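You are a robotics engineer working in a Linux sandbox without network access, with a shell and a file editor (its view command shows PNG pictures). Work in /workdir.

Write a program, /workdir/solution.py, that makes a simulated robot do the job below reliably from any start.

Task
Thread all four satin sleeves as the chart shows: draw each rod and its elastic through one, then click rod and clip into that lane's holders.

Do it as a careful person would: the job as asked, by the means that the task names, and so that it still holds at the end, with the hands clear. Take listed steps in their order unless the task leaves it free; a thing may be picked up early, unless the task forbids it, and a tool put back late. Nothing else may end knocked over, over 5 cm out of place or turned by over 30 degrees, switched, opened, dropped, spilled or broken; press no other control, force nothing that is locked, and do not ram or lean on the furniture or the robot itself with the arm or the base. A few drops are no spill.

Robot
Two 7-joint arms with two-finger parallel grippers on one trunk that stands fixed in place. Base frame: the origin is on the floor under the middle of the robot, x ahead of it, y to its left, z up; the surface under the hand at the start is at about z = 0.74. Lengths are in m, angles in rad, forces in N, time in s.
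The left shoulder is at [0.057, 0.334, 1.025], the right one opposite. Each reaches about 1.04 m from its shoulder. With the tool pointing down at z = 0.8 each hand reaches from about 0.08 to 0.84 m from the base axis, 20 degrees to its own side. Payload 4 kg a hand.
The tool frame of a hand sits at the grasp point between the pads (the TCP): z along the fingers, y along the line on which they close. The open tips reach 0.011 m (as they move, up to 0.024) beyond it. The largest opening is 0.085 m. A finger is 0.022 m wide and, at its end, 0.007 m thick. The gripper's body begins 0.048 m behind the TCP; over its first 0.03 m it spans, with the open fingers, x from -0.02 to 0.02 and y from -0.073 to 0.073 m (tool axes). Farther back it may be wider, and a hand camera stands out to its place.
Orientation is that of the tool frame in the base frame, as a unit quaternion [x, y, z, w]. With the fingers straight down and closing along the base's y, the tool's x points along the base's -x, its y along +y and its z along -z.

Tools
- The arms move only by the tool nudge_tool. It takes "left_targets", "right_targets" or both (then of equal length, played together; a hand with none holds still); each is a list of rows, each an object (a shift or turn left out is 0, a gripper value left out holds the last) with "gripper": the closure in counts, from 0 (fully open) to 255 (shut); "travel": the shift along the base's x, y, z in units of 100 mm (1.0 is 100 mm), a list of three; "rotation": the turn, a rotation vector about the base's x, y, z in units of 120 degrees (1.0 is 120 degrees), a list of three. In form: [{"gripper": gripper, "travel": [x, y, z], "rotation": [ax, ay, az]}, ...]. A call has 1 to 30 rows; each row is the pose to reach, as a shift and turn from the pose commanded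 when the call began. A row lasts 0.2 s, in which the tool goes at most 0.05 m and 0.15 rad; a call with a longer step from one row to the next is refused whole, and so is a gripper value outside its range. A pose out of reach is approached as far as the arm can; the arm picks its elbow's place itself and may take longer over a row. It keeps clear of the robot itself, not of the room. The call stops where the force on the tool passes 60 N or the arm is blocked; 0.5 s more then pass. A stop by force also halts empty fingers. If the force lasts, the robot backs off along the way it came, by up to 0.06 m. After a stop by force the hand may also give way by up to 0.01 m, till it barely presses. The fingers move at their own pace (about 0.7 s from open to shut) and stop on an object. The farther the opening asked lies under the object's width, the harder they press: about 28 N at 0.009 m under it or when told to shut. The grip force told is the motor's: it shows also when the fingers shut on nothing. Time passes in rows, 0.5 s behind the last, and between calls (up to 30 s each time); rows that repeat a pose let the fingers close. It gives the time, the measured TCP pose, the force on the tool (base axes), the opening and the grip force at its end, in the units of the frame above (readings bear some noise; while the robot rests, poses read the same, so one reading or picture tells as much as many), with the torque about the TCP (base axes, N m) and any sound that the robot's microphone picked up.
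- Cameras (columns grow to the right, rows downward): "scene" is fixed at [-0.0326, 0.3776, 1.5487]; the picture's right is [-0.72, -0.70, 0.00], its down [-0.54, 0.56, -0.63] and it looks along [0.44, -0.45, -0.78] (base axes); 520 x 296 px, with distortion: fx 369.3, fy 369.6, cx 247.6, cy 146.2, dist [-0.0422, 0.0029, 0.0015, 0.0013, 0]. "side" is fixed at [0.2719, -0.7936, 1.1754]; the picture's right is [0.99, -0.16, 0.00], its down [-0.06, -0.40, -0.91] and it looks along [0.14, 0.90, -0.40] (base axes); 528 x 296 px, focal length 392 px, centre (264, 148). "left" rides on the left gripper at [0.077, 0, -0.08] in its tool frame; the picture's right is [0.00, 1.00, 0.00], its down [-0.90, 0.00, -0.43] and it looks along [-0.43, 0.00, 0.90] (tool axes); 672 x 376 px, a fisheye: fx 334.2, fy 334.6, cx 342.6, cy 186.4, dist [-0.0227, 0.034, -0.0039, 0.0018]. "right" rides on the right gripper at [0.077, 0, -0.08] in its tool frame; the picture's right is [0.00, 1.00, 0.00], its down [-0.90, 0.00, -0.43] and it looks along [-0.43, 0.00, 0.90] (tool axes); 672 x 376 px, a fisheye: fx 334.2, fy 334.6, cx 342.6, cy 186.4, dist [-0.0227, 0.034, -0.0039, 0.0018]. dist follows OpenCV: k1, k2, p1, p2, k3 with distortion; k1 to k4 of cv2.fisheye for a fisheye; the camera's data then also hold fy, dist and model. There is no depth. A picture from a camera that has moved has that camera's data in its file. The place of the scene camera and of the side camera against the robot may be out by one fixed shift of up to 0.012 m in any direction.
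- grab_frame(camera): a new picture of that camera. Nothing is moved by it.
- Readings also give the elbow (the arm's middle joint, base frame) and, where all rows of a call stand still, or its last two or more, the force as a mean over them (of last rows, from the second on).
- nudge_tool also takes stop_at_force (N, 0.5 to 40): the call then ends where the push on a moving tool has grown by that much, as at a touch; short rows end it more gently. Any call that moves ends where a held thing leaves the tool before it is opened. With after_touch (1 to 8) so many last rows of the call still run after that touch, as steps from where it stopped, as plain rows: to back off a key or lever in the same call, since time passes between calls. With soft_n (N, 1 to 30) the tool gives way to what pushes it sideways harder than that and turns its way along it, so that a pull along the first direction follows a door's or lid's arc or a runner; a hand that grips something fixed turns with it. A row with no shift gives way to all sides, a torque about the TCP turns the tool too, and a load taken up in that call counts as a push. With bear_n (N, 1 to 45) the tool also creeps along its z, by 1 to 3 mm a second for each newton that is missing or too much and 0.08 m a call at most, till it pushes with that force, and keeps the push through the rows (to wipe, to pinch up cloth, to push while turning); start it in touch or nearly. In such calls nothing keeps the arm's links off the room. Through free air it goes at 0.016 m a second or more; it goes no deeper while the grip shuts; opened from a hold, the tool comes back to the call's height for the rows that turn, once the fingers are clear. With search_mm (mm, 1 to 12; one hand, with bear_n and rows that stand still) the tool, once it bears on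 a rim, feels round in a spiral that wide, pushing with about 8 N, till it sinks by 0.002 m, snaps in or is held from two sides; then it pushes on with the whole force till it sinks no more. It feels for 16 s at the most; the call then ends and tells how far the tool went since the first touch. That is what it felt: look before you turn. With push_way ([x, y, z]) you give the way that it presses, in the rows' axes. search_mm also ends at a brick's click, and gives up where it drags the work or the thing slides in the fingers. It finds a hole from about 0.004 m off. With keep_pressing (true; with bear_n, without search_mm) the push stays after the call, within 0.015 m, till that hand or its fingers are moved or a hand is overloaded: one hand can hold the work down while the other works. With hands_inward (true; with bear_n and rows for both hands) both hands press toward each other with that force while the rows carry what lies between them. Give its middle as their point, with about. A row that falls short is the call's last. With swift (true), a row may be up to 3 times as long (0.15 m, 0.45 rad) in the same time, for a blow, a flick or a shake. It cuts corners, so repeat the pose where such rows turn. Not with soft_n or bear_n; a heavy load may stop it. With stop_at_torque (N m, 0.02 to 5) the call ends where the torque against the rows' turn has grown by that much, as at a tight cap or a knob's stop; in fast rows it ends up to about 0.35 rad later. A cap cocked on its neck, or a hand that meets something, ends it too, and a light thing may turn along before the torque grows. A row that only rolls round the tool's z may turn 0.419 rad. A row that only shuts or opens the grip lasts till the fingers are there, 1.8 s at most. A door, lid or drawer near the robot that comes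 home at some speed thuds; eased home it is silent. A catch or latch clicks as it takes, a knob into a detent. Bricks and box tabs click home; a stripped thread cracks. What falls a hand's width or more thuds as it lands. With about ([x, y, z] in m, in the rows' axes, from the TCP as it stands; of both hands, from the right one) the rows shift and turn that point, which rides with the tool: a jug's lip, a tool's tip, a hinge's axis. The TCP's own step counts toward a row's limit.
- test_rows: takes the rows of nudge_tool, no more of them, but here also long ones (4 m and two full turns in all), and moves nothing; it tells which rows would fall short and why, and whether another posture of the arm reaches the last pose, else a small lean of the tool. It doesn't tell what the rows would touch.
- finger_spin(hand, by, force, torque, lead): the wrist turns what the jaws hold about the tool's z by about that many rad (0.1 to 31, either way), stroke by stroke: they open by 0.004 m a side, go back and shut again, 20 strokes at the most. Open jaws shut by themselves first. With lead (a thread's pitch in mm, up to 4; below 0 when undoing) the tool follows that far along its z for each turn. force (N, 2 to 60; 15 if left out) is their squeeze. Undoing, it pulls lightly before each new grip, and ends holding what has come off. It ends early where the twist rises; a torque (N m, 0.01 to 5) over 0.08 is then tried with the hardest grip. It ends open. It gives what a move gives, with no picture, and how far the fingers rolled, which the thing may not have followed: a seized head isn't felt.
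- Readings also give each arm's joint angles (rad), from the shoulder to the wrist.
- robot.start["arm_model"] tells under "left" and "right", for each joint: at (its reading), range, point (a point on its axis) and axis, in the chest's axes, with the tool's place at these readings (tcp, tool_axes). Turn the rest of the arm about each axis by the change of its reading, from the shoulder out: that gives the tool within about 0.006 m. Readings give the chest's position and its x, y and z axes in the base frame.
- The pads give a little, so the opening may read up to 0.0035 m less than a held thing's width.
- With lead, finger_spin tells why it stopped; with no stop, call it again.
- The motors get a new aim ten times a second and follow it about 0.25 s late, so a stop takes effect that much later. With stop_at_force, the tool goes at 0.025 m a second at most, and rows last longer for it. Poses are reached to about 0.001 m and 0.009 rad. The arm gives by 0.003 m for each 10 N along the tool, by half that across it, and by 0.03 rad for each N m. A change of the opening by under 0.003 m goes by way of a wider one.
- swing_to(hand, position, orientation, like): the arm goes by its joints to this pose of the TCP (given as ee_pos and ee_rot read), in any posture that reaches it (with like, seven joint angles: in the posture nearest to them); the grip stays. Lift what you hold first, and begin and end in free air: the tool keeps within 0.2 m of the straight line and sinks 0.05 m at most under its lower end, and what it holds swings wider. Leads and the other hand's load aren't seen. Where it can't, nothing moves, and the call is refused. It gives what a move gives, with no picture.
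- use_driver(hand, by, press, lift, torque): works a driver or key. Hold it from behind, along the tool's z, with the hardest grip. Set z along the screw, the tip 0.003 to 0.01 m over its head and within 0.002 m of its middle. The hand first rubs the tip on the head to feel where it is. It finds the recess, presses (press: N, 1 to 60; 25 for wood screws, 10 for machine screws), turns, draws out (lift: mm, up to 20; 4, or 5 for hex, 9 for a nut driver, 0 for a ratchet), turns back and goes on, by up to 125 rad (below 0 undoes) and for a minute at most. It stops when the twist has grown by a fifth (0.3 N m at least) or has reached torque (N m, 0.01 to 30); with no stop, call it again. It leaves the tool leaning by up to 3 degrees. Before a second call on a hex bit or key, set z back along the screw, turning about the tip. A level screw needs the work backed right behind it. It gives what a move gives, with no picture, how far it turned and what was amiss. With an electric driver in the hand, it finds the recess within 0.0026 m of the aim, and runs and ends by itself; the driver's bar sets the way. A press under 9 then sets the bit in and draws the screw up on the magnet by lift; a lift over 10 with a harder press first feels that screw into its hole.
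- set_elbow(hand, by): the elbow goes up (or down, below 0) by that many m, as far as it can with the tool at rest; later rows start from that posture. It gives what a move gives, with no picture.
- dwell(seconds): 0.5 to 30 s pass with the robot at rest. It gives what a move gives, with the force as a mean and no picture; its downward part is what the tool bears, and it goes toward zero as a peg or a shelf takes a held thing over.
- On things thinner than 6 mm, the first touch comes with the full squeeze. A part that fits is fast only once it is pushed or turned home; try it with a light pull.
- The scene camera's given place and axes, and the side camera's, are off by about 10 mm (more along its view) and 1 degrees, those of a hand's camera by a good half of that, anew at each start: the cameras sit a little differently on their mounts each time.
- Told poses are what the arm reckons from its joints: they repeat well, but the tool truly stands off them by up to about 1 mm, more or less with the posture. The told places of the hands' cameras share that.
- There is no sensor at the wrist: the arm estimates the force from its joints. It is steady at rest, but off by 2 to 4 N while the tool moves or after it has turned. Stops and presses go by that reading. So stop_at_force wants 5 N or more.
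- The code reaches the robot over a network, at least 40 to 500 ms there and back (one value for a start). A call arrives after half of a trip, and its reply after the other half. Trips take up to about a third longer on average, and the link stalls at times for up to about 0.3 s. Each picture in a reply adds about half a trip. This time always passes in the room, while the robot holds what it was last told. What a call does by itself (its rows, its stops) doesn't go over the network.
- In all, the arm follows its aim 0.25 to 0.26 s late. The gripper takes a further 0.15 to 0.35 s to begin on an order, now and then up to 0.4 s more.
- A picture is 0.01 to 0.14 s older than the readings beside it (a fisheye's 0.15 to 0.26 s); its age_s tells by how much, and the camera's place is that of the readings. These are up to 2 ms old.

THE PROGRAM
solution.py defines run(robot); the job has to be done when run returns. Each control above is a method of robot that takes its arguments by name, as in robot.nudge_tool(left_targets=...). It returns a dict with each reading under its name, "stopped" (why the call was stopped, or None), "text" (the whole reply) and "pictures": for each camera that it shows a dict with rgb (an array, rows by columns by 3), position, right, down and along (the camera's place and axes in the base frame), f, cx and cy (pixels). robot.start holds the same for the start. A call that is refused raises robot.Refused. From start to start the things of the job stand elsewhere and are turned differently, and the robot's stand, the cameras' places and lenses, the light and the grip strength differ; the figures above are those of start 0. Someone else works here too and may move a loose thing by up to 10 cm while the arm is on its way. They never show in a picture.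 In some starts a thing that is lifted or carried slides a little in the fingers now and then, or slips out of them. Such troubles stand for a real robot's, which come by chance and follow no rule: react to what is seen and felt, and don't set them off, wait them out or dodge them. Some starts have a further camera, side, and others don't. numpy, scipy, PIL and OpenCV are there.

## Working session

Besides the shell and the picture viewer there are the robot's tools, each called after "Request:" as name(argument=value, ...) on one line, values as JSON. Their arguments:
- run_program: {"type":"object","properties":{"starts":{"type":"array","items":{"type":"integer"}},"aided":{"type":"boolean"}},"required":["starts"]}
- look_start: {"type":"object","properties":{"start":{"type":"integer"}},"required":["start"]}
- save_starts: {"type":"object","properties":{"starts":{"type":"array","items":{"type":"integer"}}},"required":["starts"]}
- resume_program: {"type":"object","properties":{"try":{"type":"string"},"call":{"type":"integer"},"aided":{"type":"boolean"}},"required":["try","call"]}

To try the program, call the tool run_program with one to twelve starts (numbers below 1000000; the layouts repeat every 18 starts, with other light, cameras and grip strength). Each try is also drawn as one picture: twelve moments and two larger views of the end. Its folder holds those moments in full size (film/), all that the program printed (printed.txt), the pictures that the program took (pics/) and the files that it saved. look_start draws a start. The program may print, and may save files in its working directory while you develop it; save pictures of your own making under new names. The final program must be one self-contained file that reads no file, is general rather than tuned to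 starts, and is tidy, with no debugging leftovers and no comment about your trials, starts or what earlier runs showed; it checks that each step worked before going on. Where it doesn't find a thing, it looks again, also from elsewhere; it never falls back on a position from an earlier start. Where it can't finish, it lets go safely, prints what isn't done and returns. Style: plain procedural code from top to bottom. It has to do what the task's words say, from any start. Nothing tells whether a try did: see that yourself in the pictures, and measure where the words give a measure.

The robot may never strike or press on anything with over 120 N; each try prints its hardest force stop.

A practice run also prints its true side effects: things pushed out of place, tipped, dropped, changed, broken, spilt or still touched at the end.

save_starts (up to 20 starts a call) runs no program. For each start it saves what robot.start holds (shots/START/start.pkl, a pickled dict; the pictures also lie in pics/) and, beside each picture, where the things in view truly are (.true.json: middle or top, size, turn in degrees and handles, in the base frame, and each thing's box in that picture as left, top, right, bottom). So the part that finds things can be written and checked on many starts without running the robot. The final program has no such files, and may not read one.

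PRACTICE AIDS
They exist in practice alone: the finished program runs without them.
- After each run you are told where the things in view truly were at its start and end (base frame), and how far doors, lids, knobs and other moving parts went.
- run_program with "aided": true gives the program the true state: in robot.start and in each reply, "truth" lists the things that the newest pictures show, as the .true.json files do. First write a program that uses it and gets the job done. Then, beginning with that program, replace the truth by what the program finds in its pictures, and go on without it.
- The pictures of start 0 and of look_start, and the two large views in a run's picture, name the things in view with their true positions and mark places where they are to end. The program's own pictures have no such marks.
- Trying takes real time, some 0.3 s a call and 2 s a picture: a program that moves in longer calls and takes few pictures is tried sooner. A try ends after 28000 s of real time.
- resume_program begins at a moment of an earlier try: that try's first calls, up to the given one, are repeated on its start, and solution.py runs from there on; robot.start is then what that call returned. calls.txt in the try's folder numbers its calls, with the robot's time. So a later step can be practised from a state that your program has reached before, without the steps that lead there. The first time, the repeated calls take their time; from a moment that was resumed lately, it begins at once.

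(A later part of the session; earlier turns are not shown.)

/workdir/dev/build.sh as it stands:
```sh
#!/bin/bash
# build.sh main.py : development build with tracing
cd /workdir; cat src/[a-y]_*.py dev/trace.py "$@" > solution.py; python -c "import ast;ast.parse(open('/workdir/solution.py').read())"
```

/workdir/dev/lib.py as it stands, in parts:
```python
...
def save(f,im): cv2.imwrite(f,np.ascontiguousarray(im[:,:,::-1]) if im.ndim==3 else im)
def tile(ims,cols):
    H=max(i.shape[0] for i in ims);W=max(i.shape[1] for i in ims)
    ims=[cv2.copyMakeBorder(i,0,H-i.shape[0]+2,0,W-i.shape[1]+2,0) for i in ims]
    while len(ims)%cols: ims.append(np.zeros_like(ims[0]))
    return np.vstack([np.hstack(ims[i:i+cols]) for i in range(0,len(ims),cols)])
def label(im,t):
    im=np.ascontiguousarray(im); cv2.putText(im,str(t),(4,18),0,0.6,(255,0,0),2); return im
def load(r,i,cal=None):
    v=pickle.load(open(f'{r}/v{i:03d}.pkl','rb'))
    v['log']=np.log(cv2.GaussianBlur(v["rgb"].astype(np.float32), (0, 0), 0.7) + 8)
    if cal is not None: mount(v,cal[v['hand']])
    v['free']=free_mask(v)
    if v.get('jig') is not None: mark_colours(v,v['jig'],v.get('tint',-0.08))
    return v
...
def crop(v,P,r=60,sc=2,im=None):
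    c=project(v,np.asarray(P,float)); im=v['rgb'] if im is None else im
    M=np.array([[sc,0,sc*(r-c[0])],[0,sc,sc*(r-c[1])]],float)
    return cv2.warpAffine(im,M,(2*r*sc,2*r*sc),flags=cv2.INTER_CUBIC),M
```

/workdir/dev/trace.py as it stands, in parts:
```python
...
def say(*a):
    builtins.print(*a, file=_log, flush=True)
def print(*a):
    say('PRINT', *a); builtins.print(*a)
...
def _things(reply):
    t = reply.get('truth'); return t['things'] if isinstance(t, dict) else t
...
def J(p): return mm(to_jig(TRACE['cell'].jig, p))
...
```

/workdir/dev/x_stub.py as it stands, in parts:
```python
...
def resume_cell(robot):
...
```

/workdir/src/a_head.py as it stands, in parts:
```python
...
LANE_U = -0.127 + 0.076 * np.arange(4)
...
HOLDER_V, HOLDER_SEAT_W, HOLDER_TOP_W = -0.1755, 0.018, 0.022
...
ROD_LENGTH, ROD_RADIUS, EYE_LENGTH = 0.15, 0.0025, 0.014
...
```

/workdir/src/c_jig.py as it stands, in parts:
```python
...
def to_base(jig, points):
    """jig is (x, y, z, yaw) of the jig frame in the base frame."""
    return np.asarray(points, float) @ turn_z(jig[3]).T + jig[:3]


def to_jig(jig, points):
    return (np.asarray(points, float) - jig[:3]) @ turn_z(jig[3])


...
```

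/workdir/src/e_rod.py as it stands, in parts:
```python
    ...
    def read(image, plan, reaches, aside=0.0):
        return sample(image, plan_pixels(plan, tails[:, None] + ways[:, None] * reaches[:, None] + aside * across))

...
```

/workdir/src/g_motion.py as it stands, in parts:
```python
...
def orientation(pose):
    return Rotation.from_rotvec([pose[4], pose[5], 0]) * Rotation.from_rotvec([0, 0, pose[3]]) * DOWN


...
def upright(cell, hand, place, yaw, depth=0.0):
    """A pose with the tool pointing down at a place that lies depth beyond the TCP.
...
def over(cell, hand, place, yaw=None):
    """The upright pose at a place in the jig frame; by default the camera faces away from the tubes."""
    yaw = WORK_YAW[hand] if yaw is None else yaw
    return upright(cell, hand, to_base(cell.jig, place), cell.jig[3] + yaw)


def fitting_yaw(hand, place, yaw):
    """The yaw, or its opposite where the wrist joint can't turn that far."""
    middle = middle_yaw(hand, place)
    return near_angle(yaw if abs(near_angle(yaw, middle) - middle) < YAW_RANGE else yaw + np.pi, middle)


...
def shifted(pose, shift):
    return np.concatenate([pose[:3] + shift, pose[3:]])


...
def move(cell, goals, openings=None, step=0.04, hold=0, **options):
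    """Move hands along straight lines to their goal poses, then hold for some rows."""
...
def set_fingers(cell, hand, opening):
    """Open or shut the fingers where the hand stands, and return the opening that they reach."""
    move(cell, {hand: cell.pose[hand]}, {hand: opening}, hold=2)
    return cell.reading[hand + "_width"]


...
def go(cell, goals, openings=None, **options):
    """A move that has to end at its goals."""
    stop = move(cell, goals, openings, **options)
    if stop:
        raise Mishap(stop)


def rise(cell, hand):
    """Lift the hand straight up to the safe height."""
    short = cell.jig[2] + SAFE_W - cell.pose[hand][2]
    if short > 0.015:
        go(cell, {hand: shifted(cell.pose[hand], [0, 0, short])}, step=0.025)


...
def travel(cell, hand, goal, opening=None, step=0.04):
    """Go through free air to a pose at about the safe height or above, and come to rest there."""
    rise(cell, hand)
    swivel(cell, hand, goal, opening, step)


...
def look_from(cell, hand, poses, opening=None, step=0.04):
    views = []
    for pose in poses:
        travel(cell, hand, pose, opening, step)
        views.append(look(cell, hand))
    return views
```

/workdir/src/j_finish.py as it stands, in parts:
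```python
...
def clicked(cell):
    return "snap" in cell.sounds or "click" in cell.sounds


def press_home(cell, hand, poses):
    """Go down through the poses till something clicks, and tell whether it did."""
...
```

```bash
cd /workdir; cat dev/show.py dev/lib.py; cat runs/025_start0/log.txt | grep -v '^   \. [0-9]' | head -50; sed -n 1,209p src/c_jig.py
```

```text
import sys; sys.path.insert(0,'/workdir/dev')
from lib import *
r=glob.glob(f'/workdir/runs/{sys.argv[1]}*')[0] if '/' not in sys.argv[1] else sys.argv[1]
ids=[int(x) for x in sys.argv[2:]]
ims=[label(load(r,i)['rgb'].copy(),i) for i in ids]
save('/workdir/v/m.png',tile(ims,2 if len(ims)<5 else 3))
import glob,pickle,json,time,sys,os
for _f in sorted(glob.glob('/workdir/src/[a-y]_*.py')):
    exec(compile(open(_f).read(),_f,'exec'))
def save(f,im): cv2.imwrite(f,np.ascontiguousarray(im[:,:,::-1]) if im.ndim==3 else im)
def tile(ims,cols):
    H=max(i.shape[0] for i in ims);W=max(i.shape[1] for i in ims)
    ims=[cv2.copyMakeBorder(i,0,H-i.shape[0]+2,0,W-i.shape[1]+2,0) for i in ims]
    while len(ims)%cols: ims.append(np.zeros_like(ims[0]))
    return np.vstack([np.hstack(ims[i:i+cols]) for i in range(0,len(ims),cols)])
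def label(im,t):
    im=np.ascontiguousarray(im); cv2.putText(im,str(t),(4,18),0,0.6,(255,0,0),2); return im
def load(r,i,cal=None):
    v=pickle.load(open(f'{r}/v{i:03d}.pkl','rb'))
    v['log']=np.log(cv2.GaussianBlur(v["rgb"].astype(np.float32), (0, 0), 0.7) + 8)
    if cal is not None: mount(v,cal[v['hand']])
    v['free']=free_mask(v)
    if v.get('jig') is not None: mark_colours(v,v['jig'],v.get('tint',-0.08))
    return v
SURVEY={s:(f'runs/011_start{s}' if s in (1,3,5,6,10,13,16,17) else f'runs/009_start{s}' if s in (2,8,14) else f'runs/010_start{s}') for s in range(18)}
def survey(s,ids=range(23)):
    r=SURVEY[s]
    if not os.path.exists(r+'/cal.pk'):
        V=[load(r,i) for i in range(9)]
        for v in V: mount(v,np.zeros(6))
        j=find_jig(V[:2]); z={h:np.zeros(6) for h in HANDS}
        j1,e,sh1=fit_jig(V[:2],j,z,(12,6,3),True); j2,e,sh=fit_jig(V,j1,e,(6,3,2),True)
        pickle.dump((j2,e),open(r+'/cal.pk','wb'))
    j,e=pickle.load(open(r+'/cal.pk','rb'))
    T=json.load(open(f'shots/{s}/pics/000_scene.true.json'))['things']
    tint=camera_tint(load(r,6,e),j); V=[load(r,i,e) for i in ids]
    for v in V: mark_colours(v,j,tint)
    return j,V,T
def mosaic(j,V,ur=(-0.22,0.25),vr=(0.03,0.47),step=0.0008):
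    U,W=np.meshgrid(np.arange(*ur,step),np.arange(*vr,step),indexing='ij')
    H=np.where((abs(U)<0.167)&(abs(W)<0.36),0.002,-0.010)
    P=to_base(j,np.stack([U,W,H],-1)); best=np.zeros(U.shape); out=np.zeros(U.shape+(3,),np.uint8)
    for v in V:
        px=project(v,P); d=P-v['place']; q=sample(v['free'],px)*(-d[...,2])/np.linalg.norm(d,axis=-1)**3
        m=q>best; best[m]=q[m]; out[m]=sample(v['rgb'],px)[m]
    return out
def crop(v,P,r=60,sc=2,im=None):
    c=project(v,np.asarray(P,float)); im=v['rgb'] if im is None else im
    M=np.array([[sc,0,sc*(r-c[0])],[0,sc,sc*(r-c[1])]],float)
    return cv2.warpAffine(im,M,(2*r*sc,2*r*sc),flags=cv2.INTER_CUBIC),M
W free [101.8, -164.9, 17.9] -91.0 45
W rolled .1 [101.8, -174.9, 20.9] -90.0 41
W inhand 15 False [101.8, -174.9, 18.9] -90.0 35
W inhand 22 False [101.8, -174.9, 18.9] -90.0 28
W inhand 27 False [100.8, -174.9, 18.9] -89.0 24
W inhand 32 False [100.8, -174.9, 18.9] -90.0 19
W inhand 37 False [100.8, -174.9, 18.9] -90.0 12
W inhand 42 False [101.8, -174.9, 18.9] -89.0 7
W before 0 [101.8, -175.9, 19.9] -91.0 0
   . view 0 right
   . view 1 right
W gaited [101.8, -175.9, 17.9] -91.0 45
W before 1 [101.8, -175.9, 17.9] -91.0 45
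   . view 2 right
   . view 3 right
W gaited [101.8, -177.9, 17.9] -89.0 45
W pressed False [101.8, -177.9, 17.9] -89.0 45
W before 2 [101.8, -177.9, 17.9] -89.0 45
   . view 4 right
   . view 5 right
W gaited [101.8, -176.9, 17.9] -89.0 90
W before 3 [101.8, -176.9, 17.9] -89.0 90
   . view 6 right
   . view 7 right
W gaited [101.8, -176.9, 17.9] -89.0 90
W pressed False [101.8, -176.9, 17.9] -89.0 90
   . view 8 right
   . view 9 right

# ---------------------------------------------------------------- the jig: model, search and fit

def prism(profile, v0, v1):
    return np.array([[u, v, w] for u, w in profile for v in (v0, v1)])


def cylinder(u, w, radius, v0, v1, sides=12):
    angles = np.arange(sides) * 2 * np.pi / sides
    return prism(zip(u + radius * np.cos(angles), w + radius * np.sin(angles)), v0, v1)


def jig_parts():
    """The jig as named convex parts, in the jig frame."""
    parts = [("board", box(-BOARD_HALF[0], BOARD_HALF[0], -BOARD_HALF[1], BOARD_HALF[1], -BOARD_THICK, 0))]
    for colour, u in zip(LANE_COLOURS, LANE_U):
        tray = u + TRAY_DU
        shapes = [box(u - 0.0034, u + 0.0034, -0.324, 0.058, 0, 0.0002),
                  box(u - 0.0143, u + 0.0143, -0.3385, -0.31, 0, 0.0002),
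                  box(u - 0.0085, u + 0.0085, HOLDER_V - 0.016, HOLDER_V + 0.016, 0, 0.0155),
                  box(tray - 0.0246, tray + 0.0246, TRAY_V - 0.0151, TRAY_V + 0.0151, 0, TRAY_FLOOR_W)]
        for side in (-1, 1):
            jaw = ((0.003, 0.0155), (0.0085, 0.0155), (0.009, HOLDER_TOP_W), (0.006, HOLDER_TOP_W), (0.003, 0.019))
            shapes.append(prism([(u + side * du, w) for du, w in jaw], HOLDER_V - 0.016, HOLDER_V + 0.016))
            shapes.append(box(tray + side * 0.021, tray + side * 0.0246, TRAY_V - 0.0151, TRAY_V + 0.0151, 0, 0.0098))
        parts += [(colour, shape) for shape in shapes]
        parts += [("tube", cylinder(u, TUBE_W, 0.0145, 0.026, TUBE_MOUTH_V)),
                  ("tube", cylinder(u, TUBE_W, 0.0103, TUBE_END_V, 0.026)),
                  ("tube", box(u - 0.008, u + 0.008, 0.028, TUBE_MOUTH_V, 0, TUBE_W)),
                  ("sleeve", np.vstack([cylinder(u, TUBE_W, 0.0225, -0.018, 0.012),
                                        cylinder(u, TUBE_W, 0.0145, -0.034, 0.027)]))]
        parts += [("cradle", box(u - 0.009, u + 0.009, v - 0.004, v + 0.004, 0, 0.0175)) for v in CRADLE_V]
    return [(name, corners, ConvexHull(corners).equations) for name, corners in parts]


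JIG_PARTS = jig_parts()
JIG_NAMES = np.array([part[0] for part in JIG_PARTS] + ["none"])


def turn_z(angle):
    return np.array([[np.cos(angle), -np.sin(angle), 0], [np.sin(angle), np.cos(angle), 0], [0, 0, 1]])


def to_base(jig, points):
    """jig is (x, y, z, yaw) of the jig frame in the base frame."""
    return np.asarray(points, float) @ turn_z(jig[3]).T + jig[:3]


def to_jig(jig, points):
    return (np.asarray(points, float) - jig[:3]) @ turn_z(jig[3])


def first_hit(origin, directions, hulls):
    """For each ray the index of the first convex hull that it meets (-1 for none) and the distance."""
    nearest, index = np.full(len(directions), np.inf), np.full(len(directions), -1)
    for number, planes in enumerate(hulls):
        slope = directions @ planes[:, :3].T
        reach = -(planes[:, :3] @ origin + planes[:, 3]) / np.where(np.abs(slope) < 1e-12, 1e-12, slope)
        enter = np.where(slope < 0, reach, 0).max(1)
        hit = (enter <= np.where(slope >= 0, reach, np.inf).min(1)) & (enter < nearest)
        nearest[hit], index[hit] = enter[hit], number
    return index, nearest


def colour_feature(log, name):
    """A value that is higher on the named colour than on what surrounds it."""
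    red, green, blue = log[..., 0], log[..., 1], log[..., 2]
    return {"red": red - green, "yellow": 0.8 * (green - blue), "blue": 0.6 * (blue - red),
            "white": 1.5 * (blue - red), "board": 1.2 * (red - blue)}[name]


def find_jig(views):
    """Rough jig pose from the red, yellow and blue markings, or None."""
    step = 0.003
    xs, ys = np.meshgrid(np.arange(-0.05, 1.0, step), np.arange(-0.9, 0.7, step), indexing="ij")
    plane = np.stack([xs, ys, np.full_like(xs, TABLE_Z + BOARD_THICK + 0.003)], -1)
    evidence = np.zeros((3,) + xs.shape, np.float32)
    for view in views:
        pixels = project(view, plane)
        for layer, (colour, level) in zip(evidence, (("red", 0.65), ("yellow", 0.8), ("blue", 0.4))):
            mask = (colour_feature(view["log"], colour) > level) * free_mask(view)
            np.maximum(layer, sample(mask, pixels), out=layer)
    evidence = [cv2.GaussianBlur(layer, (0, 0), 1.5) for layer in evidence]
    best_score, best = 0.0, None
    for yaw in np.radians(np.arange(-20, 20.1, 1.0)):
        scores = []
        for layer, colour in zip(evidence, LANE_COLOURS):
            template = np.zeros((181, 261), np.float32)
            for name, corners, _ in JIG_PARTS:
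                if name == colour:
                    cells = (corners @ turn_z(yaw).T)[:, 1::-1] / step + [130, 90]
                    cv2.fillConvexPoly(template, cv2.convexHull(np.round(cells).astype(np.int32)), 1)
            scores.append(np.maximum(cv2.filter2D(layer, -1, template / template.sum(), borderType=0), 0))
        score = sum(np.sqrt(score) for score in scores) / 3
        row, column = np.unravel_index(score.argmax(), score.shape)
        if score[row, column] > best_score:
            best_score = score[row, column]
            best = np.array([xs[row, column], ys[row, column], TABLE_Z + BOARD_THICK, yaw])
    return best if best_score > 0.4 else None


def jig_edges(view, jig):
    """Points on the outlines of the board and of its coloured parts that the view should show."""
    origin = to_jig(jig, view["place"])
    points, tangents, owners = [], [], []
    for name, corners, _ in JIG_PARTS:
        if name in LANE_COLOURS or name == "board":
            offsets = corners - origin
            ring = corners[ConvexHull(offsets[:, :2] / -offsets[:, 2:]).vertices]
            for start, end in zip(ring, np.roll(ring, -1, 0)):
                length = np.linalg.norm(end - start)
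                count = int(length / (0.004 if length < 0.06 else 0.01))
                points += [start + (end - start) * (i + 0.5) / count for i in range(count)]
                tangents += [(end - start) / length] * count
                owners += [name] * count
    points, owners = np.array(points), np.array(owners)
    pixels = project(view, to_base(jig, points))
    along = unit(project(view, to_base(jig, points + 1e-4 * np.array(tangents))) - pixels)
    normals = np.stack([-along[:, 1], along[:, 0]], 1)
    keep = sample(free_mask(view, 5), pixels) > 0.99
    points, owners, pixels, normals = points[keep], owners[keep], pixels[keep], normals[keep]
    hulls = [part[2] for part in JIG_PARTS]
    inner, outer, farther = (JIG_NAMES[first_hit(origin, rays(view, pixels + shift * normals) @ turn_z(jig[3]), hulls)[0]]
                             for shift in (-0.5, 0.7, 3.0))
    beyond = np.where(owners == "board", "none", "board")
    keep = (inner == owners) & (outer == beyond) & (farther == beyond)
    return points[keep], pixels[keep], normals[keep], owners[keep]


def measure_edges(view, pixels, normals, owners, reach):
    """How far along its normal each edge truly lies (pixels); nan where none is seen."""
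    steps = np.arange(-reach - 3, reach + 3.01, 0.5)
    lines = pixels[:, None] + steps[None, :, None] * normals[:, None]
    colours, logs = sample(view["rgb"].astype(np.float32), lines), sample(view["log"], lines)
    shifts = np.full(len(pixels), np.nan)
    for i, name in enumerate(owners):
        feature = colour_feature(logs[i], name)
        drop = feature[3:-9] - feature[9:-3]
        k = drop.argmax()
        if drop[k] > 0.25:
            piece = colours[i, k + 1:k + 12] - colours[i, k + 11]
            inside = np.clip(piece @ piece[0] / (piece[0] @ piece[0] + 1e-6), 0, 1)
            shifts[i] = steps[k + 1] + 0.5 * (inside.sum() - 0.5)
    return shifts


def softened(gaps, scale):
    """Residuals whose squares grow only slowly beyond the scale, so that outliers count for little."""
    return np.sign(gaps) * scale * np.sqrt(np.log1p((gaps / scale) ** 2))


def fit_jig(views, jig, errors, reaches, calibrate):
    """Fit the jig pose, and with calibrate the cameras' mounting errors too, to the views' edges.

    Returns the pose, the errors and the share of the expected edges that was found in place.
    """
    start = np.concatenate([jig] + [errors[hand] for hand in HANDS])
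    leeway = np.array(([1, 1, 0.0003, 1] if calibrate else [0.001, 0.001, 0.00003, 0.002]) + ([0.004] * 3 + [0.008] * 3) * 2)
    free = 16 if calibrate else 4
    values, share = start.copy(), 0.0

    def unpack(x):
        x = np.concatenate([x, start[free:]])
        return x[:4], {"left": x[4:10], "right": x[10:16]}

    for reach in reaches:
        jig, errors = unpack(values[:free])
        found, expected = [], 0
        for view in views:
            points, pixels, normals, owners = jig_edges(mount(view, errors[view["hand"]]), jig)
            shifts = measure_edges(view, pixels, normals, owners, reach)
            seen = np.isfinite(shifts)
            expected += len(points)
            found.append((points[seen], (pixels + shifts[:, None] * normals)[seen], normals[seen]))

        def misfit(x):
            pose, mounts = unpack(x)
            gaps = [((project(mount(view, mounts[view["hand"]]), to_base(pose, points)) - targets) * normals).sum(1)
                    for view, (points, targets, normals) in zip(views, found)]
            return np.concatenate([softened(np.concatenate(gaps), scale), (x - start[:free]) / leeway[:free]])

        scale = max(0.6, reach / 5)
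        result = least_squares(misfit, values[:free], x_scale=1e-3, max_nfev=15)
        values[:free] = result.x
        share = np.count_nonzero(np.abs(result.fun[:-free]) < softened(1.5, scale)) / max(expected, 40)
    jig, errors = unpack(values[:free])
    for view in views:
        mount(view, errors[view["hand"]])
    return jig, errors, share



def camera_tint(view, jig):
    """How much too blue the camera shows things, judged by the bare board."""
    us, vs = np.meshgrid(np.linspace(-0.15, 0.15, 30), np.linspace(-0.34, 0.34, 60))
    pixels = project(view, to_base(jig, np.stack([us, vs, 0 * us], -1)))
    logs = sample(view["log"], pixels)[sample(view["free"], pixels) > 0.99]
    return float(np.median(logs[:, 2] - logs[:, 0]) - BOARD_BLUENESS)


def mark_colours(view, jig, tint):
    """Add to the view how blue it is everywhere, and where that blue is an elastic's."""
    view["blue"] = view["log"][..., 2] - view["log"][..., 0] - tint
    painted = np.zeros(view["blue"].shape, np.uint8)
    for name, corners, _ in JIG_PARTS:
        if name == "blue":
            cv2.fillConvexPoly(painted, outline(view, to_base(jig, corners)), 1)
    view["cord"] = np.clip((view["blue"] - 0.11) / 0.12, 0, 1) * (cv2.dilate(painted, disc(3)) == 0)
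    return view
```

```bash
cd /workdir; cat > dev/t_eye0.py <<'E'
import sys; sys.path.insert(0,'/workdir/dev')
from lib import *
ims=[]
for i in range(10):
    v=load('runs/025_start0',i)
    T=[t for t in v['truth'] if t['name']=='jig rod']
    t=min(T,key=lambda t:np.linalg.norm(to_jig(v['jig'],t['centre'])[:2]-[0.101,HOLDER_V]))
    c=np.array(t['centre']); y=np.radians(t['yaw']); way=np.array([np.cos(y),np.sin(y),0])
    im,M=crop(v,c-way*0.068,r=30,sc=5)
    ims.append(label(im,'%d tilt %d'%(i,t['tilt'])))
    print(i,to_jig(v['jig'],v['place']).round(3),t)
top=tile(ims,5)
a=tile([load('runs/025_start0',i)['rgb'] for i in (0,1)],2)
save('v/m.png',tile([top,a],1))
E
python dev/t_eye0.py; python - <<'E'
import json
for s in range(18):
    T=json.load(open(f'/workdir/shots/{s}/pics/000_scene.true.json'))['things']
    print(s,[(t.get('tilt'),round(t['centre'][2],3)) for t in T if t['name']=='jig rod'])
E
```

```text
0 [ 0.128 -0.054  0.156] {'name': 'jig rod', 'centre': [0.52, -0.321, 0.772], 'size': [0.15, 0.006, 0.005], 'yaw': -91.0, 'tilt': 0, 'foot_top_z': [0.769, 0.774]}
1 [ 0.017 -0.054  0.162] {'name': 'jig rod', 'centre': [0.52, -0.321, 0.772], 'size': [0.15, 0.006, 0.005], 'yaw': -91.0, 'tilt': 0, 'foot_top_z': [0.769, 0.774]}
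2 [ 0.128 -0.053  0.155] {'name': 'jig rod', 'centre': [0.52, -0.321, 0.77], 'size': [0.15, 0.006, 0.005], 'yaw': -91.0, 'tilt': 45, 'foot_top_z': [0.767, 0.774]}
3 [ 0.017 -0.054  0.162] {'name': 'jig rod', 'centre': [0.52, -0.321, 0.77], 'size': [0.15, 0.006, 0.005], 'yaw': -91.0, 'tilt': 45, 'foot_top_z': [0.767, 0.774]}
4 [ 0.128 -0.053  0.156] {'name': 'jig rod', 'centre': [0.52, -0.323, 0.77], 'size': [0.15, 0.006, 0.005], 'yaw': -89.0, 'tilt': 45, 'foot_top_z': [0.767, 0.774]}
5 [ 0.018 -0.054  0.163] {'name': 'jig rod', 'centre': [0.52, -0.323, 0.77], 'size': [0.15, 0.006, 0.005], 'yaw': -89.0, 'tilt': 45, 'foot_top_z': [0.767, 0.774]}
6 [ 0.128 -0.054  0.156] {'name': 'jig rod', 'centre': [0.52, -0.322, 0.77], 'size': [0.15, 0.006, 0.005], 'yaw': -89.0, 'tilt': 90, 'foot_top_z': [0.768, 0.773]}
7 [ 0.018 -0.054  0.163] {'name': 'jig rod', 'centre': [0.52, -0.322, 0.77], 'size': [0.15, 0.006, 0.005], 'yaw': -89.0, 'tilt': 90, 'foot_top_z': [0.768, 0.773]}
8 [ 0.129 -0.054  0.156] {'name': 'jig rod', 'centre': [0.52, -0.322, 0.77], 'size': [0.15, 0.006, 0.005], 'yaw': -89.0, 'tilt': 90, 'foot_top_z': [0.768, 0.773]}
9 [ 0.018 -0.054  0.163] {'name': 'jig rod', 'centre': [0.52, -0.322, 0.77], 'size': [0.15, 0.006, 0.005], 'yaw': -89.0, 'tilt': 90, 'foot_top_z': [0.768, 0.773]}
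0 [(0, 0.766), (0, 0.766), (1, 0.767), (0, 0.766)]
1 [(0, 0.766), (0, 0.766), (0, 0.766), (0, 0.766)]
2 [(0, 0.766), (0, 0.766), (0, 0.766), (0, 0.766)]
3 [(0, 0.766), (0, 0.766), (0, 0.766), (0, 0.766)]
4 [(0, 0.766), (0, 0.766), (0, 0.766), (0, 0.766)]
5 [(1, 0.756), (1, 0.767), (0, 0.766), (0, 0.766)]
6 [(0, 0.766), (0, 0.766), (0, 0.766), (0, 0.766)]
7 [(0, 0.766), (0, 0.766), (0, 0.766), (0, 0.766)]
8 [(0, 0.766), (0, 0.766), (0, 0.766), (0, 0.766)]
9 [(0, 0.766), (0, 0.766), (0, 0.766), (0, 0.766)]
10 [(0, 0.754), (0, 0.766), (0, 0.766), (0, 0.754)]
11 [(0, 0.766), (0, 0.766), (0, 0.766), (0, 0.766)]
12 [(135, 0.755), (0, 0.766), (0, 0.766), (0, 0.766)]
13 [(0, 0.766), (0, 0.766), (0, 0.766), (0, 0.766)]
14 [(0, 0.742), (0, 0.742), (0, 0.766), (0, 0.766)]
15 [(0, 0.766), (135, 0.755), (0, 0.766), (0, 0.766)]
16 [(0, 0.766), (0, 0.766), (0, 0.766), (0, 0.766)]
17 [(0, 0.766), (0, 0.766), (0, 0.766), (0, 0.766)]
```

View /workdir/v/m.png

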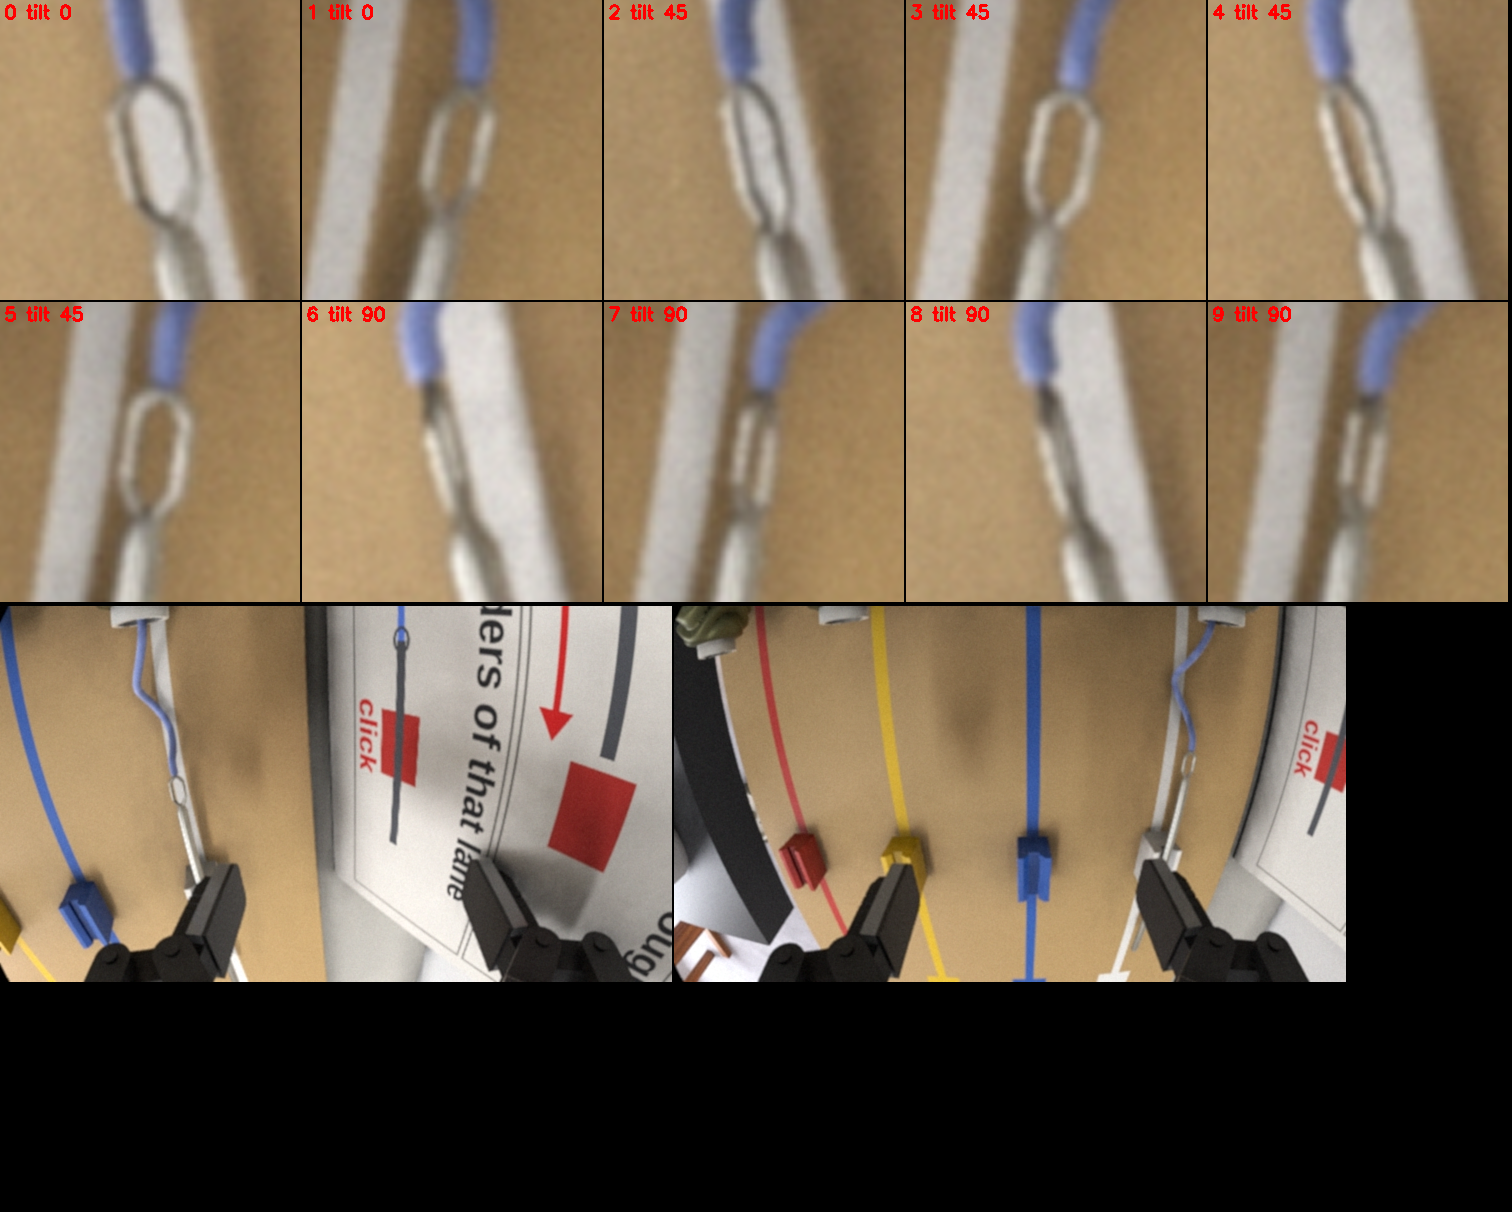

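```bash
cd /workdir; cat > dev/x_press.py <<'E'

def run(robot):
    cell = resume_cell(robot); lane = 3
    u, tail_v = LANE_U[lane], HOLDER_V + ROD_LENGTH / 2
    def state(tag):
        T = [t for t in _things(cell.robot.grab_frame(camera='right')) if t['name'] == 'jig rod']
        t = min(T, key=lambda t: np.linalg.norm(to_jig(cell.jig, t['centre'])[:2] - [u, HOLDER_V])); say('W', tag, J(t['centre']), t['yaw'], t['tilt'], t['size'], cell.reading['right_width'])
        return to_jig(cell.jig, t['centre']), t['tilt']
    def tool(v, w, roll, dip=0):
        pose = np.array([*to_base(cell.jig, (u + 0.0005, v, w)), cell.jig[3] - np.pi / 2, -dip, -roll])
        return shifted(pose, -orientation(pose).apply([0, 0, 0.017]))
    def take(v, roll):
        pose = tool(v, 0.018, roll)
        above = shifted(pose, -orientation(pose).apply([0, 0, 0.025]))
        travel(cell, 'right', shifted(above, [0, 0, 0.02]), 0.014)
        go(cell, {'right': above}); go(cell, {'right': pose}, step=0.006, stop_at_force=8); set_fingers(cell, 'right', 0)
    def press():
        place = to_base(cell.jig, (u, HOLDER_V, HOLDER_SEAT_W + ROD_RADIUS))
        pose = upright(cell, 'right', place, fitting_yaw('right', place, cell.jig[3] - np.pi), 0.0224)
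        travel(cell, 'right', shifted(pose, [0, 0, 0.02]), 0.042)
        move(cell, {'right': shifted(pose, [0, 0, -0.004])}, step=0.004, hold=1, stop_at_force=12)
        done = clicked(cell); rise(cell, 'right')
        return done
    c, tilt = state('free')
    v = -0.21
    for k in range(9):
        take(v + c[1] - HOLDER_V, 0.68); state('gripped')
        go(cell, {'right': tool(v + c[1] - HOLDER_V, 0.021, 0.68)}); go(cell, {'right': tool(v, 0.021, -0.105)}, hold=1); state('rolled')
        got = press_home(cell, 'right', [tool(v, 0.018 - k, -0.105, 0.02) for k in (0.0, 0.002, 0.0035)]); state('inhand %s' % got)
        go(cell, {'right': tool(v, 0.0182, -0.105)}); set_fingers(cell, 'right', 0.012); rise(cell, 'right')
        c, tilt = state('released')
        look_from(cell, 'right', [over(cell, 'right', (u + s, -0.15, 0.06)) for s in (-0.045, -0.1)], 0.085)
        if not got and (tilt > 170 or tilt < 10): got = press(); c, tilt = state('pressed %s' % got)
        if got: break
E
dev/build.sh dev/x_stub.py dev/x_press.py
```

```text
(no output)
```

Request:
resume_program(try="022_start0", call=110, aided=true)

```text
start 0: the program crashed; ended at 196 s after 7 calls; force stops 0; side effects: jig is still touched; picture: runs/027_start0/film.png
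truly, at the start (base frame, m): elastic cord middle [0.305, 0.106, 0.755]; stop clip middle [0.298, 0.175, 0.771], turned -90.0 degrees; jig rod middle [0.292, -0.011, 0.766], turned -90.0 degrees; elastic cord middle [0.361, 0.16, 0.753]; stop clip middle [0.412, 0.257, 0.759], turned -169.0 degrees; jig rod middle [0.368, -0.011, 0.766], turned -90.0 degrees; elastic cord middle [0.361, 0.141, 0.757]; stop clip middle [0.295, 0.238, 0.765], turned -129.0 degrees; jig rod middle [0.444, -0.009, 0.767], turned -90.0 degrees; elastic cord middle [0.581, 0.102, 0.754]; stop clip middle [0.605, 0.121, 0.766], turned -1.0 degrees; jig rod middle [0.52, -0.011, 0.766], turned -90.0 degrees; threading jig middle [0.419, -0.146, 0.773], turned -90.0 degrees; threading chart middle [0.647, -0.13, 0.886], turned -90.0 degrees
truly, at the end (base frame, m): elastic cord middle [0.305, 0.106, 0.755]; stop clip middle [0.298, 0.175, 0.771], turned -90.0 degrees; jig rod middle [0.292, -0.011, 0.766], turned -90.0 degrees; elastic cord middle [0.361, 0.161, 0.753]; stop clip middle [0.412, 0.257, 0.759], turned -169.0 degrees; jig rod middle [0.368, -0.011, 0.766], turned -90.0 degrees; elastic cord middle [0.361, 0.142, 0.758]; stop clip middle [0.295, 0.238, 0.765], turned -128.0 degrees; jig rod middle [0.444, -0.009, 0.766], turned -90.0 degrees; elastic cord middle [0.524, -0.145, 0.774]; stop clip middle [0.558, -0.055, 0.778], turned -90.0 degrees; jig rod middle [0.52, -0.31, 0.77], turned -91.0 degrees; threading chart middle [0.647, -0.13, 0.886], turned -90.0 degrees; threading jig middle [0.419, -0.146, 0.773], turned -90.0 degrees
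Traceback (most recent call last):
  File "solution.py", line 1537, in run
    take(v + c[1] - HOLDER_V, 0.68); state('gripped')
    ~~~~^^^^^^^^^^^^^^^^^^^^^^^^^^^
  File "solution.py", line 1526, in take
    go(cell, {'right': above}); go(cell, {'right': pose}, step=0.006, stop_at_force=8); set_fingers(cell, 'right', 0)
                                ~~^^^^^^^^^^^^^^^^^^^^^^^^^^^^^^^^^^^^^^^^^^^^^^^^^^^^
  File "solution.py", line 901, in go
    raise Mishap(stop)
<run_path>.Mishap: stopped in row 5 (right hand): the force on the tool changed by as much as was asked; the commanded pose now lies on the row's line, as far along as the tool got
```

```bash
cd /workdir; cat runs/027_start0/log.txt | cut -c1-220; grep '^W' runs/026_start0/log.txt runs/024_start2/log.txt | head -40
```

```text
W free [101.8, -164.9, 17.9] -91.0 45 [0.15, 0.006, 0.005] 0.0424
   . 187.4 r [94.4, -181.4, 100.8] [-158.0, -0.0, -10.0] F [-0.5, 0.8, -0.6] w 0.0145 e -0.18  
   . 189.2 r [88.4, -187.2, 90.9] [-135.0, -0.0, -20.0] F [-0.5, -0.3, 0.3] w 0.0145 e -0.19  
   . 190.9 r [81.0, -193.3, 80.2] [-113.0, -0.0, -29.0] F [-0.1, 0.6, -0.2] w 0.0145 e -0.19  
   . 193.2 r [75.5, -199.8, 71.0] [-90.0, 0.0, -39.0] F [1.4, -0.5, -1.8] w 0.0145 e -0.22  
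   . 194.3 r [75.7, -199.7, 51.0] [-90.0, 0.0, -39.0] F [0.4, 0.4, -0.6] w 0.0145 e -0.28  
   . 196.3 r [84.5, -199.6, 35.2] [-90.0, -0.0, -38.0] F [-2.7, -1.8, 0.9] w 0.0145 e -0.28 stopped in row 5 (right hand): the force on the tool changed by as much as was asked; the commanded pose now lies on the row's l
runs/026_start0/log.txt:W free [101.8, -164.9, 17.9] -91.0 45 [0.15, 0.006, 0.005]
runs/026_start0/log.txt:W inhand 15 False [101.8, -174.9, 18.9] -90.0 30 [0.15, 0.006, 0.005]
runs/026_start0/log.txt:W inhand 22 False [101.8, -174.9, 18.9] -90.0 24 [0.15, 0.006, 0.005]
runs/026_start0/log.txt:W inhand 28 False [101.8, -174.9, 18.9] -89.0 17 [0.15, 0.006, 0.005]
runs/026_start0/log.txt:W inhand 33 False [100.8, -174.9, 18.9] -90.0 10 [0.15, 0.006, 0.005]
runs/026_start0/log.txt:W inhand 38 True [101.8, -175.9, 18.9] -90.0 3 [0.15, 0.006, 0.005]
runs/026_start0/log.txt:W gaited [101.8, -174.9, 20.9] -84.0 1 [0.15, 0.006, 0.005]
runs/026_start0/log.txt:W gripped [101.8, -175.9, 19.9] -90.0 0 [0.15, 0.006, 0.005]
runs/026_start0/log.txt:W held [99.8, -176.9, 24.9] -89.0 39 [0.15, 0.006, 0.005]
runs/026_start0/log.txt:W gaited [101.8, -175.9, 20.9] -84.0 1 [0.15, 0.006, 0.005]
runs/026_start0/log.txt:W gripped [100.8, -174.9, 19.9] -90.0 0 [0.15, 0.006, 0.005]
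runs/026_start0/log.txt:W held [99.8, -175.9, 24.9] -90.0 39 [0.15, 0.006, 0.005]
runs/026_start0/log.txt:W gaited [101.8, -175.9, 20.9] -84.0 1 [0.15, 0.006, 0.005]
runs/026_start0/log.txt:W gripped [100.8, -174.9, 19.9] -90.0 0 [0.15, 0.006, 0.005]
runs/026_start0/log.txt:W held [99.8, -175.9, 23.9] -90.0 39 [0.15, 0.006, 0.005]
runs/026_start0/log.txt:W gaited [101.8, -174.9, 19.9] -87.0 41 [0.15, 0.006, 0.005]
runs/026_start0/log.txt:W gripped [100.8, -172.9, 18.9] -90.0 44 [0.15, 0.006, 0.005]
runs/026_start0/log.txt:W held [100.8, -173.9, 23.9] -90.0 87 [0.15, 0.006, 0.005]
runs/026_start0/log.txt:W gaited [101.8, -172.9, 19.9] -87.0 93 [0.15, 0.006, 0.005]
runs/026_start0/log.txt:W gripped [100.8, -171.9, 18.9] -90.0 90 [0.15, 0.006, 0.005]
runs/026_start0/log.txt:W held [100.8, -174.9, 22.9] -90.0 132 [0.15, 0.006, 0.005]
runs/026_start0/log.txt:W gaited [101.8, -173.9, 19.9] -86.0 93 [0.15, 0.006, 0.005]
runs/026_start0/log.txt:W gripped [100.8, -172.9, 17.9] -90.0 91 [0.15, 0.006, 0.005]
runs/026_start0/log.txt:W held [99.8, -174.9, 23.9] -90.0 133 [0.15, 0.006, 0.005]
runs/026_start0/log.txt:W gaited [101.8, -174.9, 19.9] -87.0 101 [0.15, 0.006, 0.005]
runs/026_start0/log.txt:W gripped [100.8, -173.9, 17.9] -90.0 90 [0.15, 0.006, 0.005]
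runs/026_start0/log.txt:W pressed False [127.8, -183.9, 1.9] -98.0 180 [0.15, 0.006, 0.005]
runs/024_start2/log.txt:W free [101.6, -163.3, 17.9] -89.0 0
runs/024_start2/log.txt:W inhand 
runs/024_start2/log.txt:W pressed False [101.5, -167.3, 17.9] -89.0 0
runs/024_start2/log.txt:W inhand 
runs/024_start2/log.txt:W pressed False [101.5, -169.3, 17.9] -88.0 0
runs/024_start2/log.txt:W inhand 
runs/024_start2/log.txt:W pressed False [101.5, -171.3, 17.9] -89.0 0
runs/024_start2/log.txt:W inhand 
runs/024_start2/log.txt:W pressed True [102.4, -175.3, 18.9] -89.0 0
runs/024_start2/log.txt:W pull [102.4, -175.3, 24.9] -89.0 0
```

```bash
cd /workdir; python - <<'E'
s=open('dev/x_press.py').read()
s=s.replace("""        take(v + c[1] - HOLDER_V, 0.68); state('gripped')
        go(cell, {'right': tool(v + c[1] - HOLDER_V, 0.021, 0.68)}); go(cell, {'right': tool(v, 0.021, -0.105)}, hold=1); state('rolled')""",
"""        take(-0.21, 0.68); state('gripped'); v = -0.21 - (c[1] - HOLDER_V)
        go(cell, {'right': tool(-0.21, 0.021, 0.68)}); go(cell, {'right': tool(v, 0.021, -0.105)}, hold=1); state('rolled')""")
open('dev/x_press.py','w').write(s)
E
dev/build.sh dev/x_stub.py dev/x_press.py
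```

```text
(no output)
```

Request:
resume_program(try="022_start0", call=110, aided=true)

```text
start 0: the program ran to its end; ended at 403 s after 177 calls; force stops 0; side effects: none; picture: runs/028_start0/film.png
truly, at the start (base frame, m): elastic cord middle [0.305, 0.106, 0.755]; stop clip middle [0.298, 0.175, 0.771], turned -90.0 degrees; jig rod middle [0.292, -0.011, 0.766], turned -90.0 degrees; elastic cord middle [0.361, 0.16, 0.753]; stop clip middle [0.412, 0.257, 0.759], turned -169.0 degrees; jig rod middle [0.368, -0.011, 0.766], turned -90.0 degrees; elastic cord middle [0.361, 0.141, 0.757]; stop clip middle [0.295, 0.238, 0.765], turned -129.0 degrees; jig rod middle [0.444, -0.009, 0.767], turned -90.0 degrees; elastic cord middle [0.581, 0.102, 0.754]; stop clip middle [0.605, 0.121, 0.766], turned -1.0 degrees; jig rod middle [0.52, -0.011, 0.766], turned -90.0 degrees; threading jig middle [0.419, -0.146, 0.773], turned -90.0 degrees; threading chart middle [0.647, -0.13, 0.886], turned -90.0 degrees
truly, at the end (base frame, m): elastic cord middle [0.305, 0.106, 0.755]; stop clip middle [0.298, 0.175, 0.771], turned -90.0 degrees; jig rod middle [0.292, -0.011, 0.766], turned -90.0 degrees; elastic cord middle [0.361, 0.161, 0.753]; stop clip middle [0.412, 0.257, 0.759], turned -169.0 degrees; jig rod middle [0.368, -0.011, 0.766], turned -90.0 degrees; elastic cord middle [0.36, 0.142, 0.757]; stop clip middle [0.295, 0.238, 0.765], turned -129.0 degrees; jig rod middle [0.444, -0.009, 0.766], turned -90.0 degrees; elastic cord middle [0.525, -0.15, 0.77]; stop clip middle [0.558, -0.055, 0.778], turned -90.0 degrees; jig rod middle [0.52, -0.321, 0.771], turned -90.0 degrees; threading chart middle [0.647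, -0.13, 0.886], turned -90.0 degrees; threading jig middle [0.419, -0.146, 0.773], turned -90.0 degrees
```

```bash
cd /workdir; grep '^W' runs/028_start0/log.txt | cut -c1-220
```

```text
W free [101.8, -164.9, 17.9] -91.0 45 [0.15, 0.006, 0.005] 0.0424
W gripped [100.8, -164.9, 17.9] -90.0 47 [0.15, 0.006, 0.005] 0.0048
W rolled [101.8, -174.9, 20.9] -90.0 92 [0.15, 0.006, 0.005] 0.0048
W inhand False [101.8, -174.9, 18.9] -90.0 95 [0.15, 0.006, 0.005] 0.0048
W released [101.8, -174.9, 17.9] -90.0 90 [0.15, 0.006, 0.005] 0.012
W gripped [100.8, -175.9, 18.9] -90.0 92 [0.15, 0.006, 0.005] 0.0048
W rolled [100.8, -175.9, 21.9] -90.0 137 [0.15, 0.006, 0.005] 0.0048
W inhand False [101.8, -175.9, 17.9] -90.0 139 [0.15, 0.006, 0.005] 0.0048
W released [101.8, -176.9, 17.9] -90.0 135 [0.15, 0.006, 0.005] 0.012
W gripped [100.8, -176.9, 18.9] -90.0 139 [0.15, 0.006, 0.005] 0.0048
W rolled [100.8, -174.9, 20.9] -90.0 176 [0.15, 0.006, 0.005] 0.0048
W inhand False [101.8, -174.9, 17.9] -90.0 176 [0.15, 0.006, 0.005] 0.0048
W released [101.8, -175.9, 17.9] -90.0 180 [0.15, 0.006, 0.005] 0.012
W pressed False [101.8, -175.9, 17.9] -90.0 180 [0.15, 0.006, 0.005] 0.0424
W gripped [100.8, -175.9, 18.9] -90.0 176 [0.15, 0.006, 0.005] 0.0048
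W rolled [101.8, -174.9, 21.9] -90.0 131 [0.15, 0.006, 0.005] 0.0048
W inhand False [101.8, -174.9, 17.9] -90.0 131 [0.15, 0.006, 0.005] 0.0048
W released [100.8, -174.9, 17.9] -90.0 135 [0.15, 0.006, 0.005] 0.012
W gripped [100.8, -174.9, 18.9] -90.0 133 [0.15, 0.006, 0.005] 0.0048
W rolled [100.8, -175.9, 21.9] -90.0 89 [0.15, 0.006, 0.005] 0.0048
W inhand False [101.8, -175.9, 17.9] -90.0 86 [0.15, 0.006, 0.005] 0.0048
W released [100.8, -176.9, 17.9] -90.0 90 [0.15, 0.006, 0.005] 0.012
W gripped [100.8, -176.9, 18.9] -90.0 88 [0.15, 0.006, 0.005] 0.0048
W rolled [100.8, -174.9, 20.9] -90.0 43 [0.15, 0.006, 0.005] 0.0048
W inhand False [101.8, -174.9, 17.9] -90.0 41 [0.15, 0.006, 0.005] 0.0048
W released [101.8, -174.9, 17.9] -91.0 45 [0.15, 0.006, 0.005] 0.012
W gripped [100.8, -174.9, 18.9] -90.0 42 [0.15, 0.006, 0.005] 0.0048
W rolled [100.8, -175.9, 21.9] -90.0 4 [0.15, 0.006, 0.005] 0.0048
W inhand True [101.8, -175.9, 18.9] -90.0 2 [0.15, 0.006, 0.005] 0.0048
W released [101.8, -175.9, 18.9] -90.0 0 [0.15, 0.006, 0.005] 0.012
```

```bash
cd /workdir; cat > dev/t_eye0.py <<'E'
import sys; sys.path.insert(0,'/workdir/dev')
from lib import *
ims=[]
for i in range(14):
    v=load('runs/028_start0',i)
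    T=[t for t in v['truth'] if t['name']=='jig rod']
    t=min(T,key=lambda t:np.linalg.norm(to_jig(v['jig'],t['centre'])[:2]-[0.101,HOLDER_V]))
    c=np.array(t['centre']); y=np.radians(t['yaw']); way=np.array([np.cos(y),np.sin(y),0])
    im,M=crop(v,c-way*0.068,r=30,sc=3)
    ims.append(label(im,'%d tilt %d'%(i,t['tilt'])))
    if i<2: print(i,to_jig(v['jig'],v['place']).round(3),t)
top=tile(ims[0::2]+ims[1::2],7)
a=tile([load('runs/028_start0',i)['rgb'] for i in (0,1)],2)
save('v/m.png',np.vstack([cv2.copyMakeBorder(top,0,0,0,a.shape[1]-top.shape[1],0),a]))
E
python dev/t_eye0.py; grep -n "RANDOM" src/*.py | head -3
```

```text
0 [ 0.052 -0.069  0.143] {'name': 'jig rod', 'centre': [0.52, -0.32, 0.77], 'size': [0.15, 0.006, 0.005], 'yaw': -90.0, 'tilt': 90, 'foot_top_z': [0.768, 0.773]}
1 [-0.003 -0.069  0.143] {'name': 'jig rod', 'centre': [0.52, -0.32, 0.77], 'size': [0.15, 0.006, 0.005], 'yaw': -90.0, 'tilt': 90, 'foot_top_z': [0.768, 0.773]}
src/d_clip.py:16:RANDOM = np.random.default_rng(0)
src/d_clip.py:105:            noise = RANDOM.normal(size=(len(turns), tries, 6)) * RANDOM.uniform(0.2, 1, (len(turns), tries, 1)) * spread
src/d_clip.py:124:    angles = np.stack([RANDOM.uniform(0, 360, count), RANDOM.choice(pitches, count), np.zeros(count)], 1)
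```

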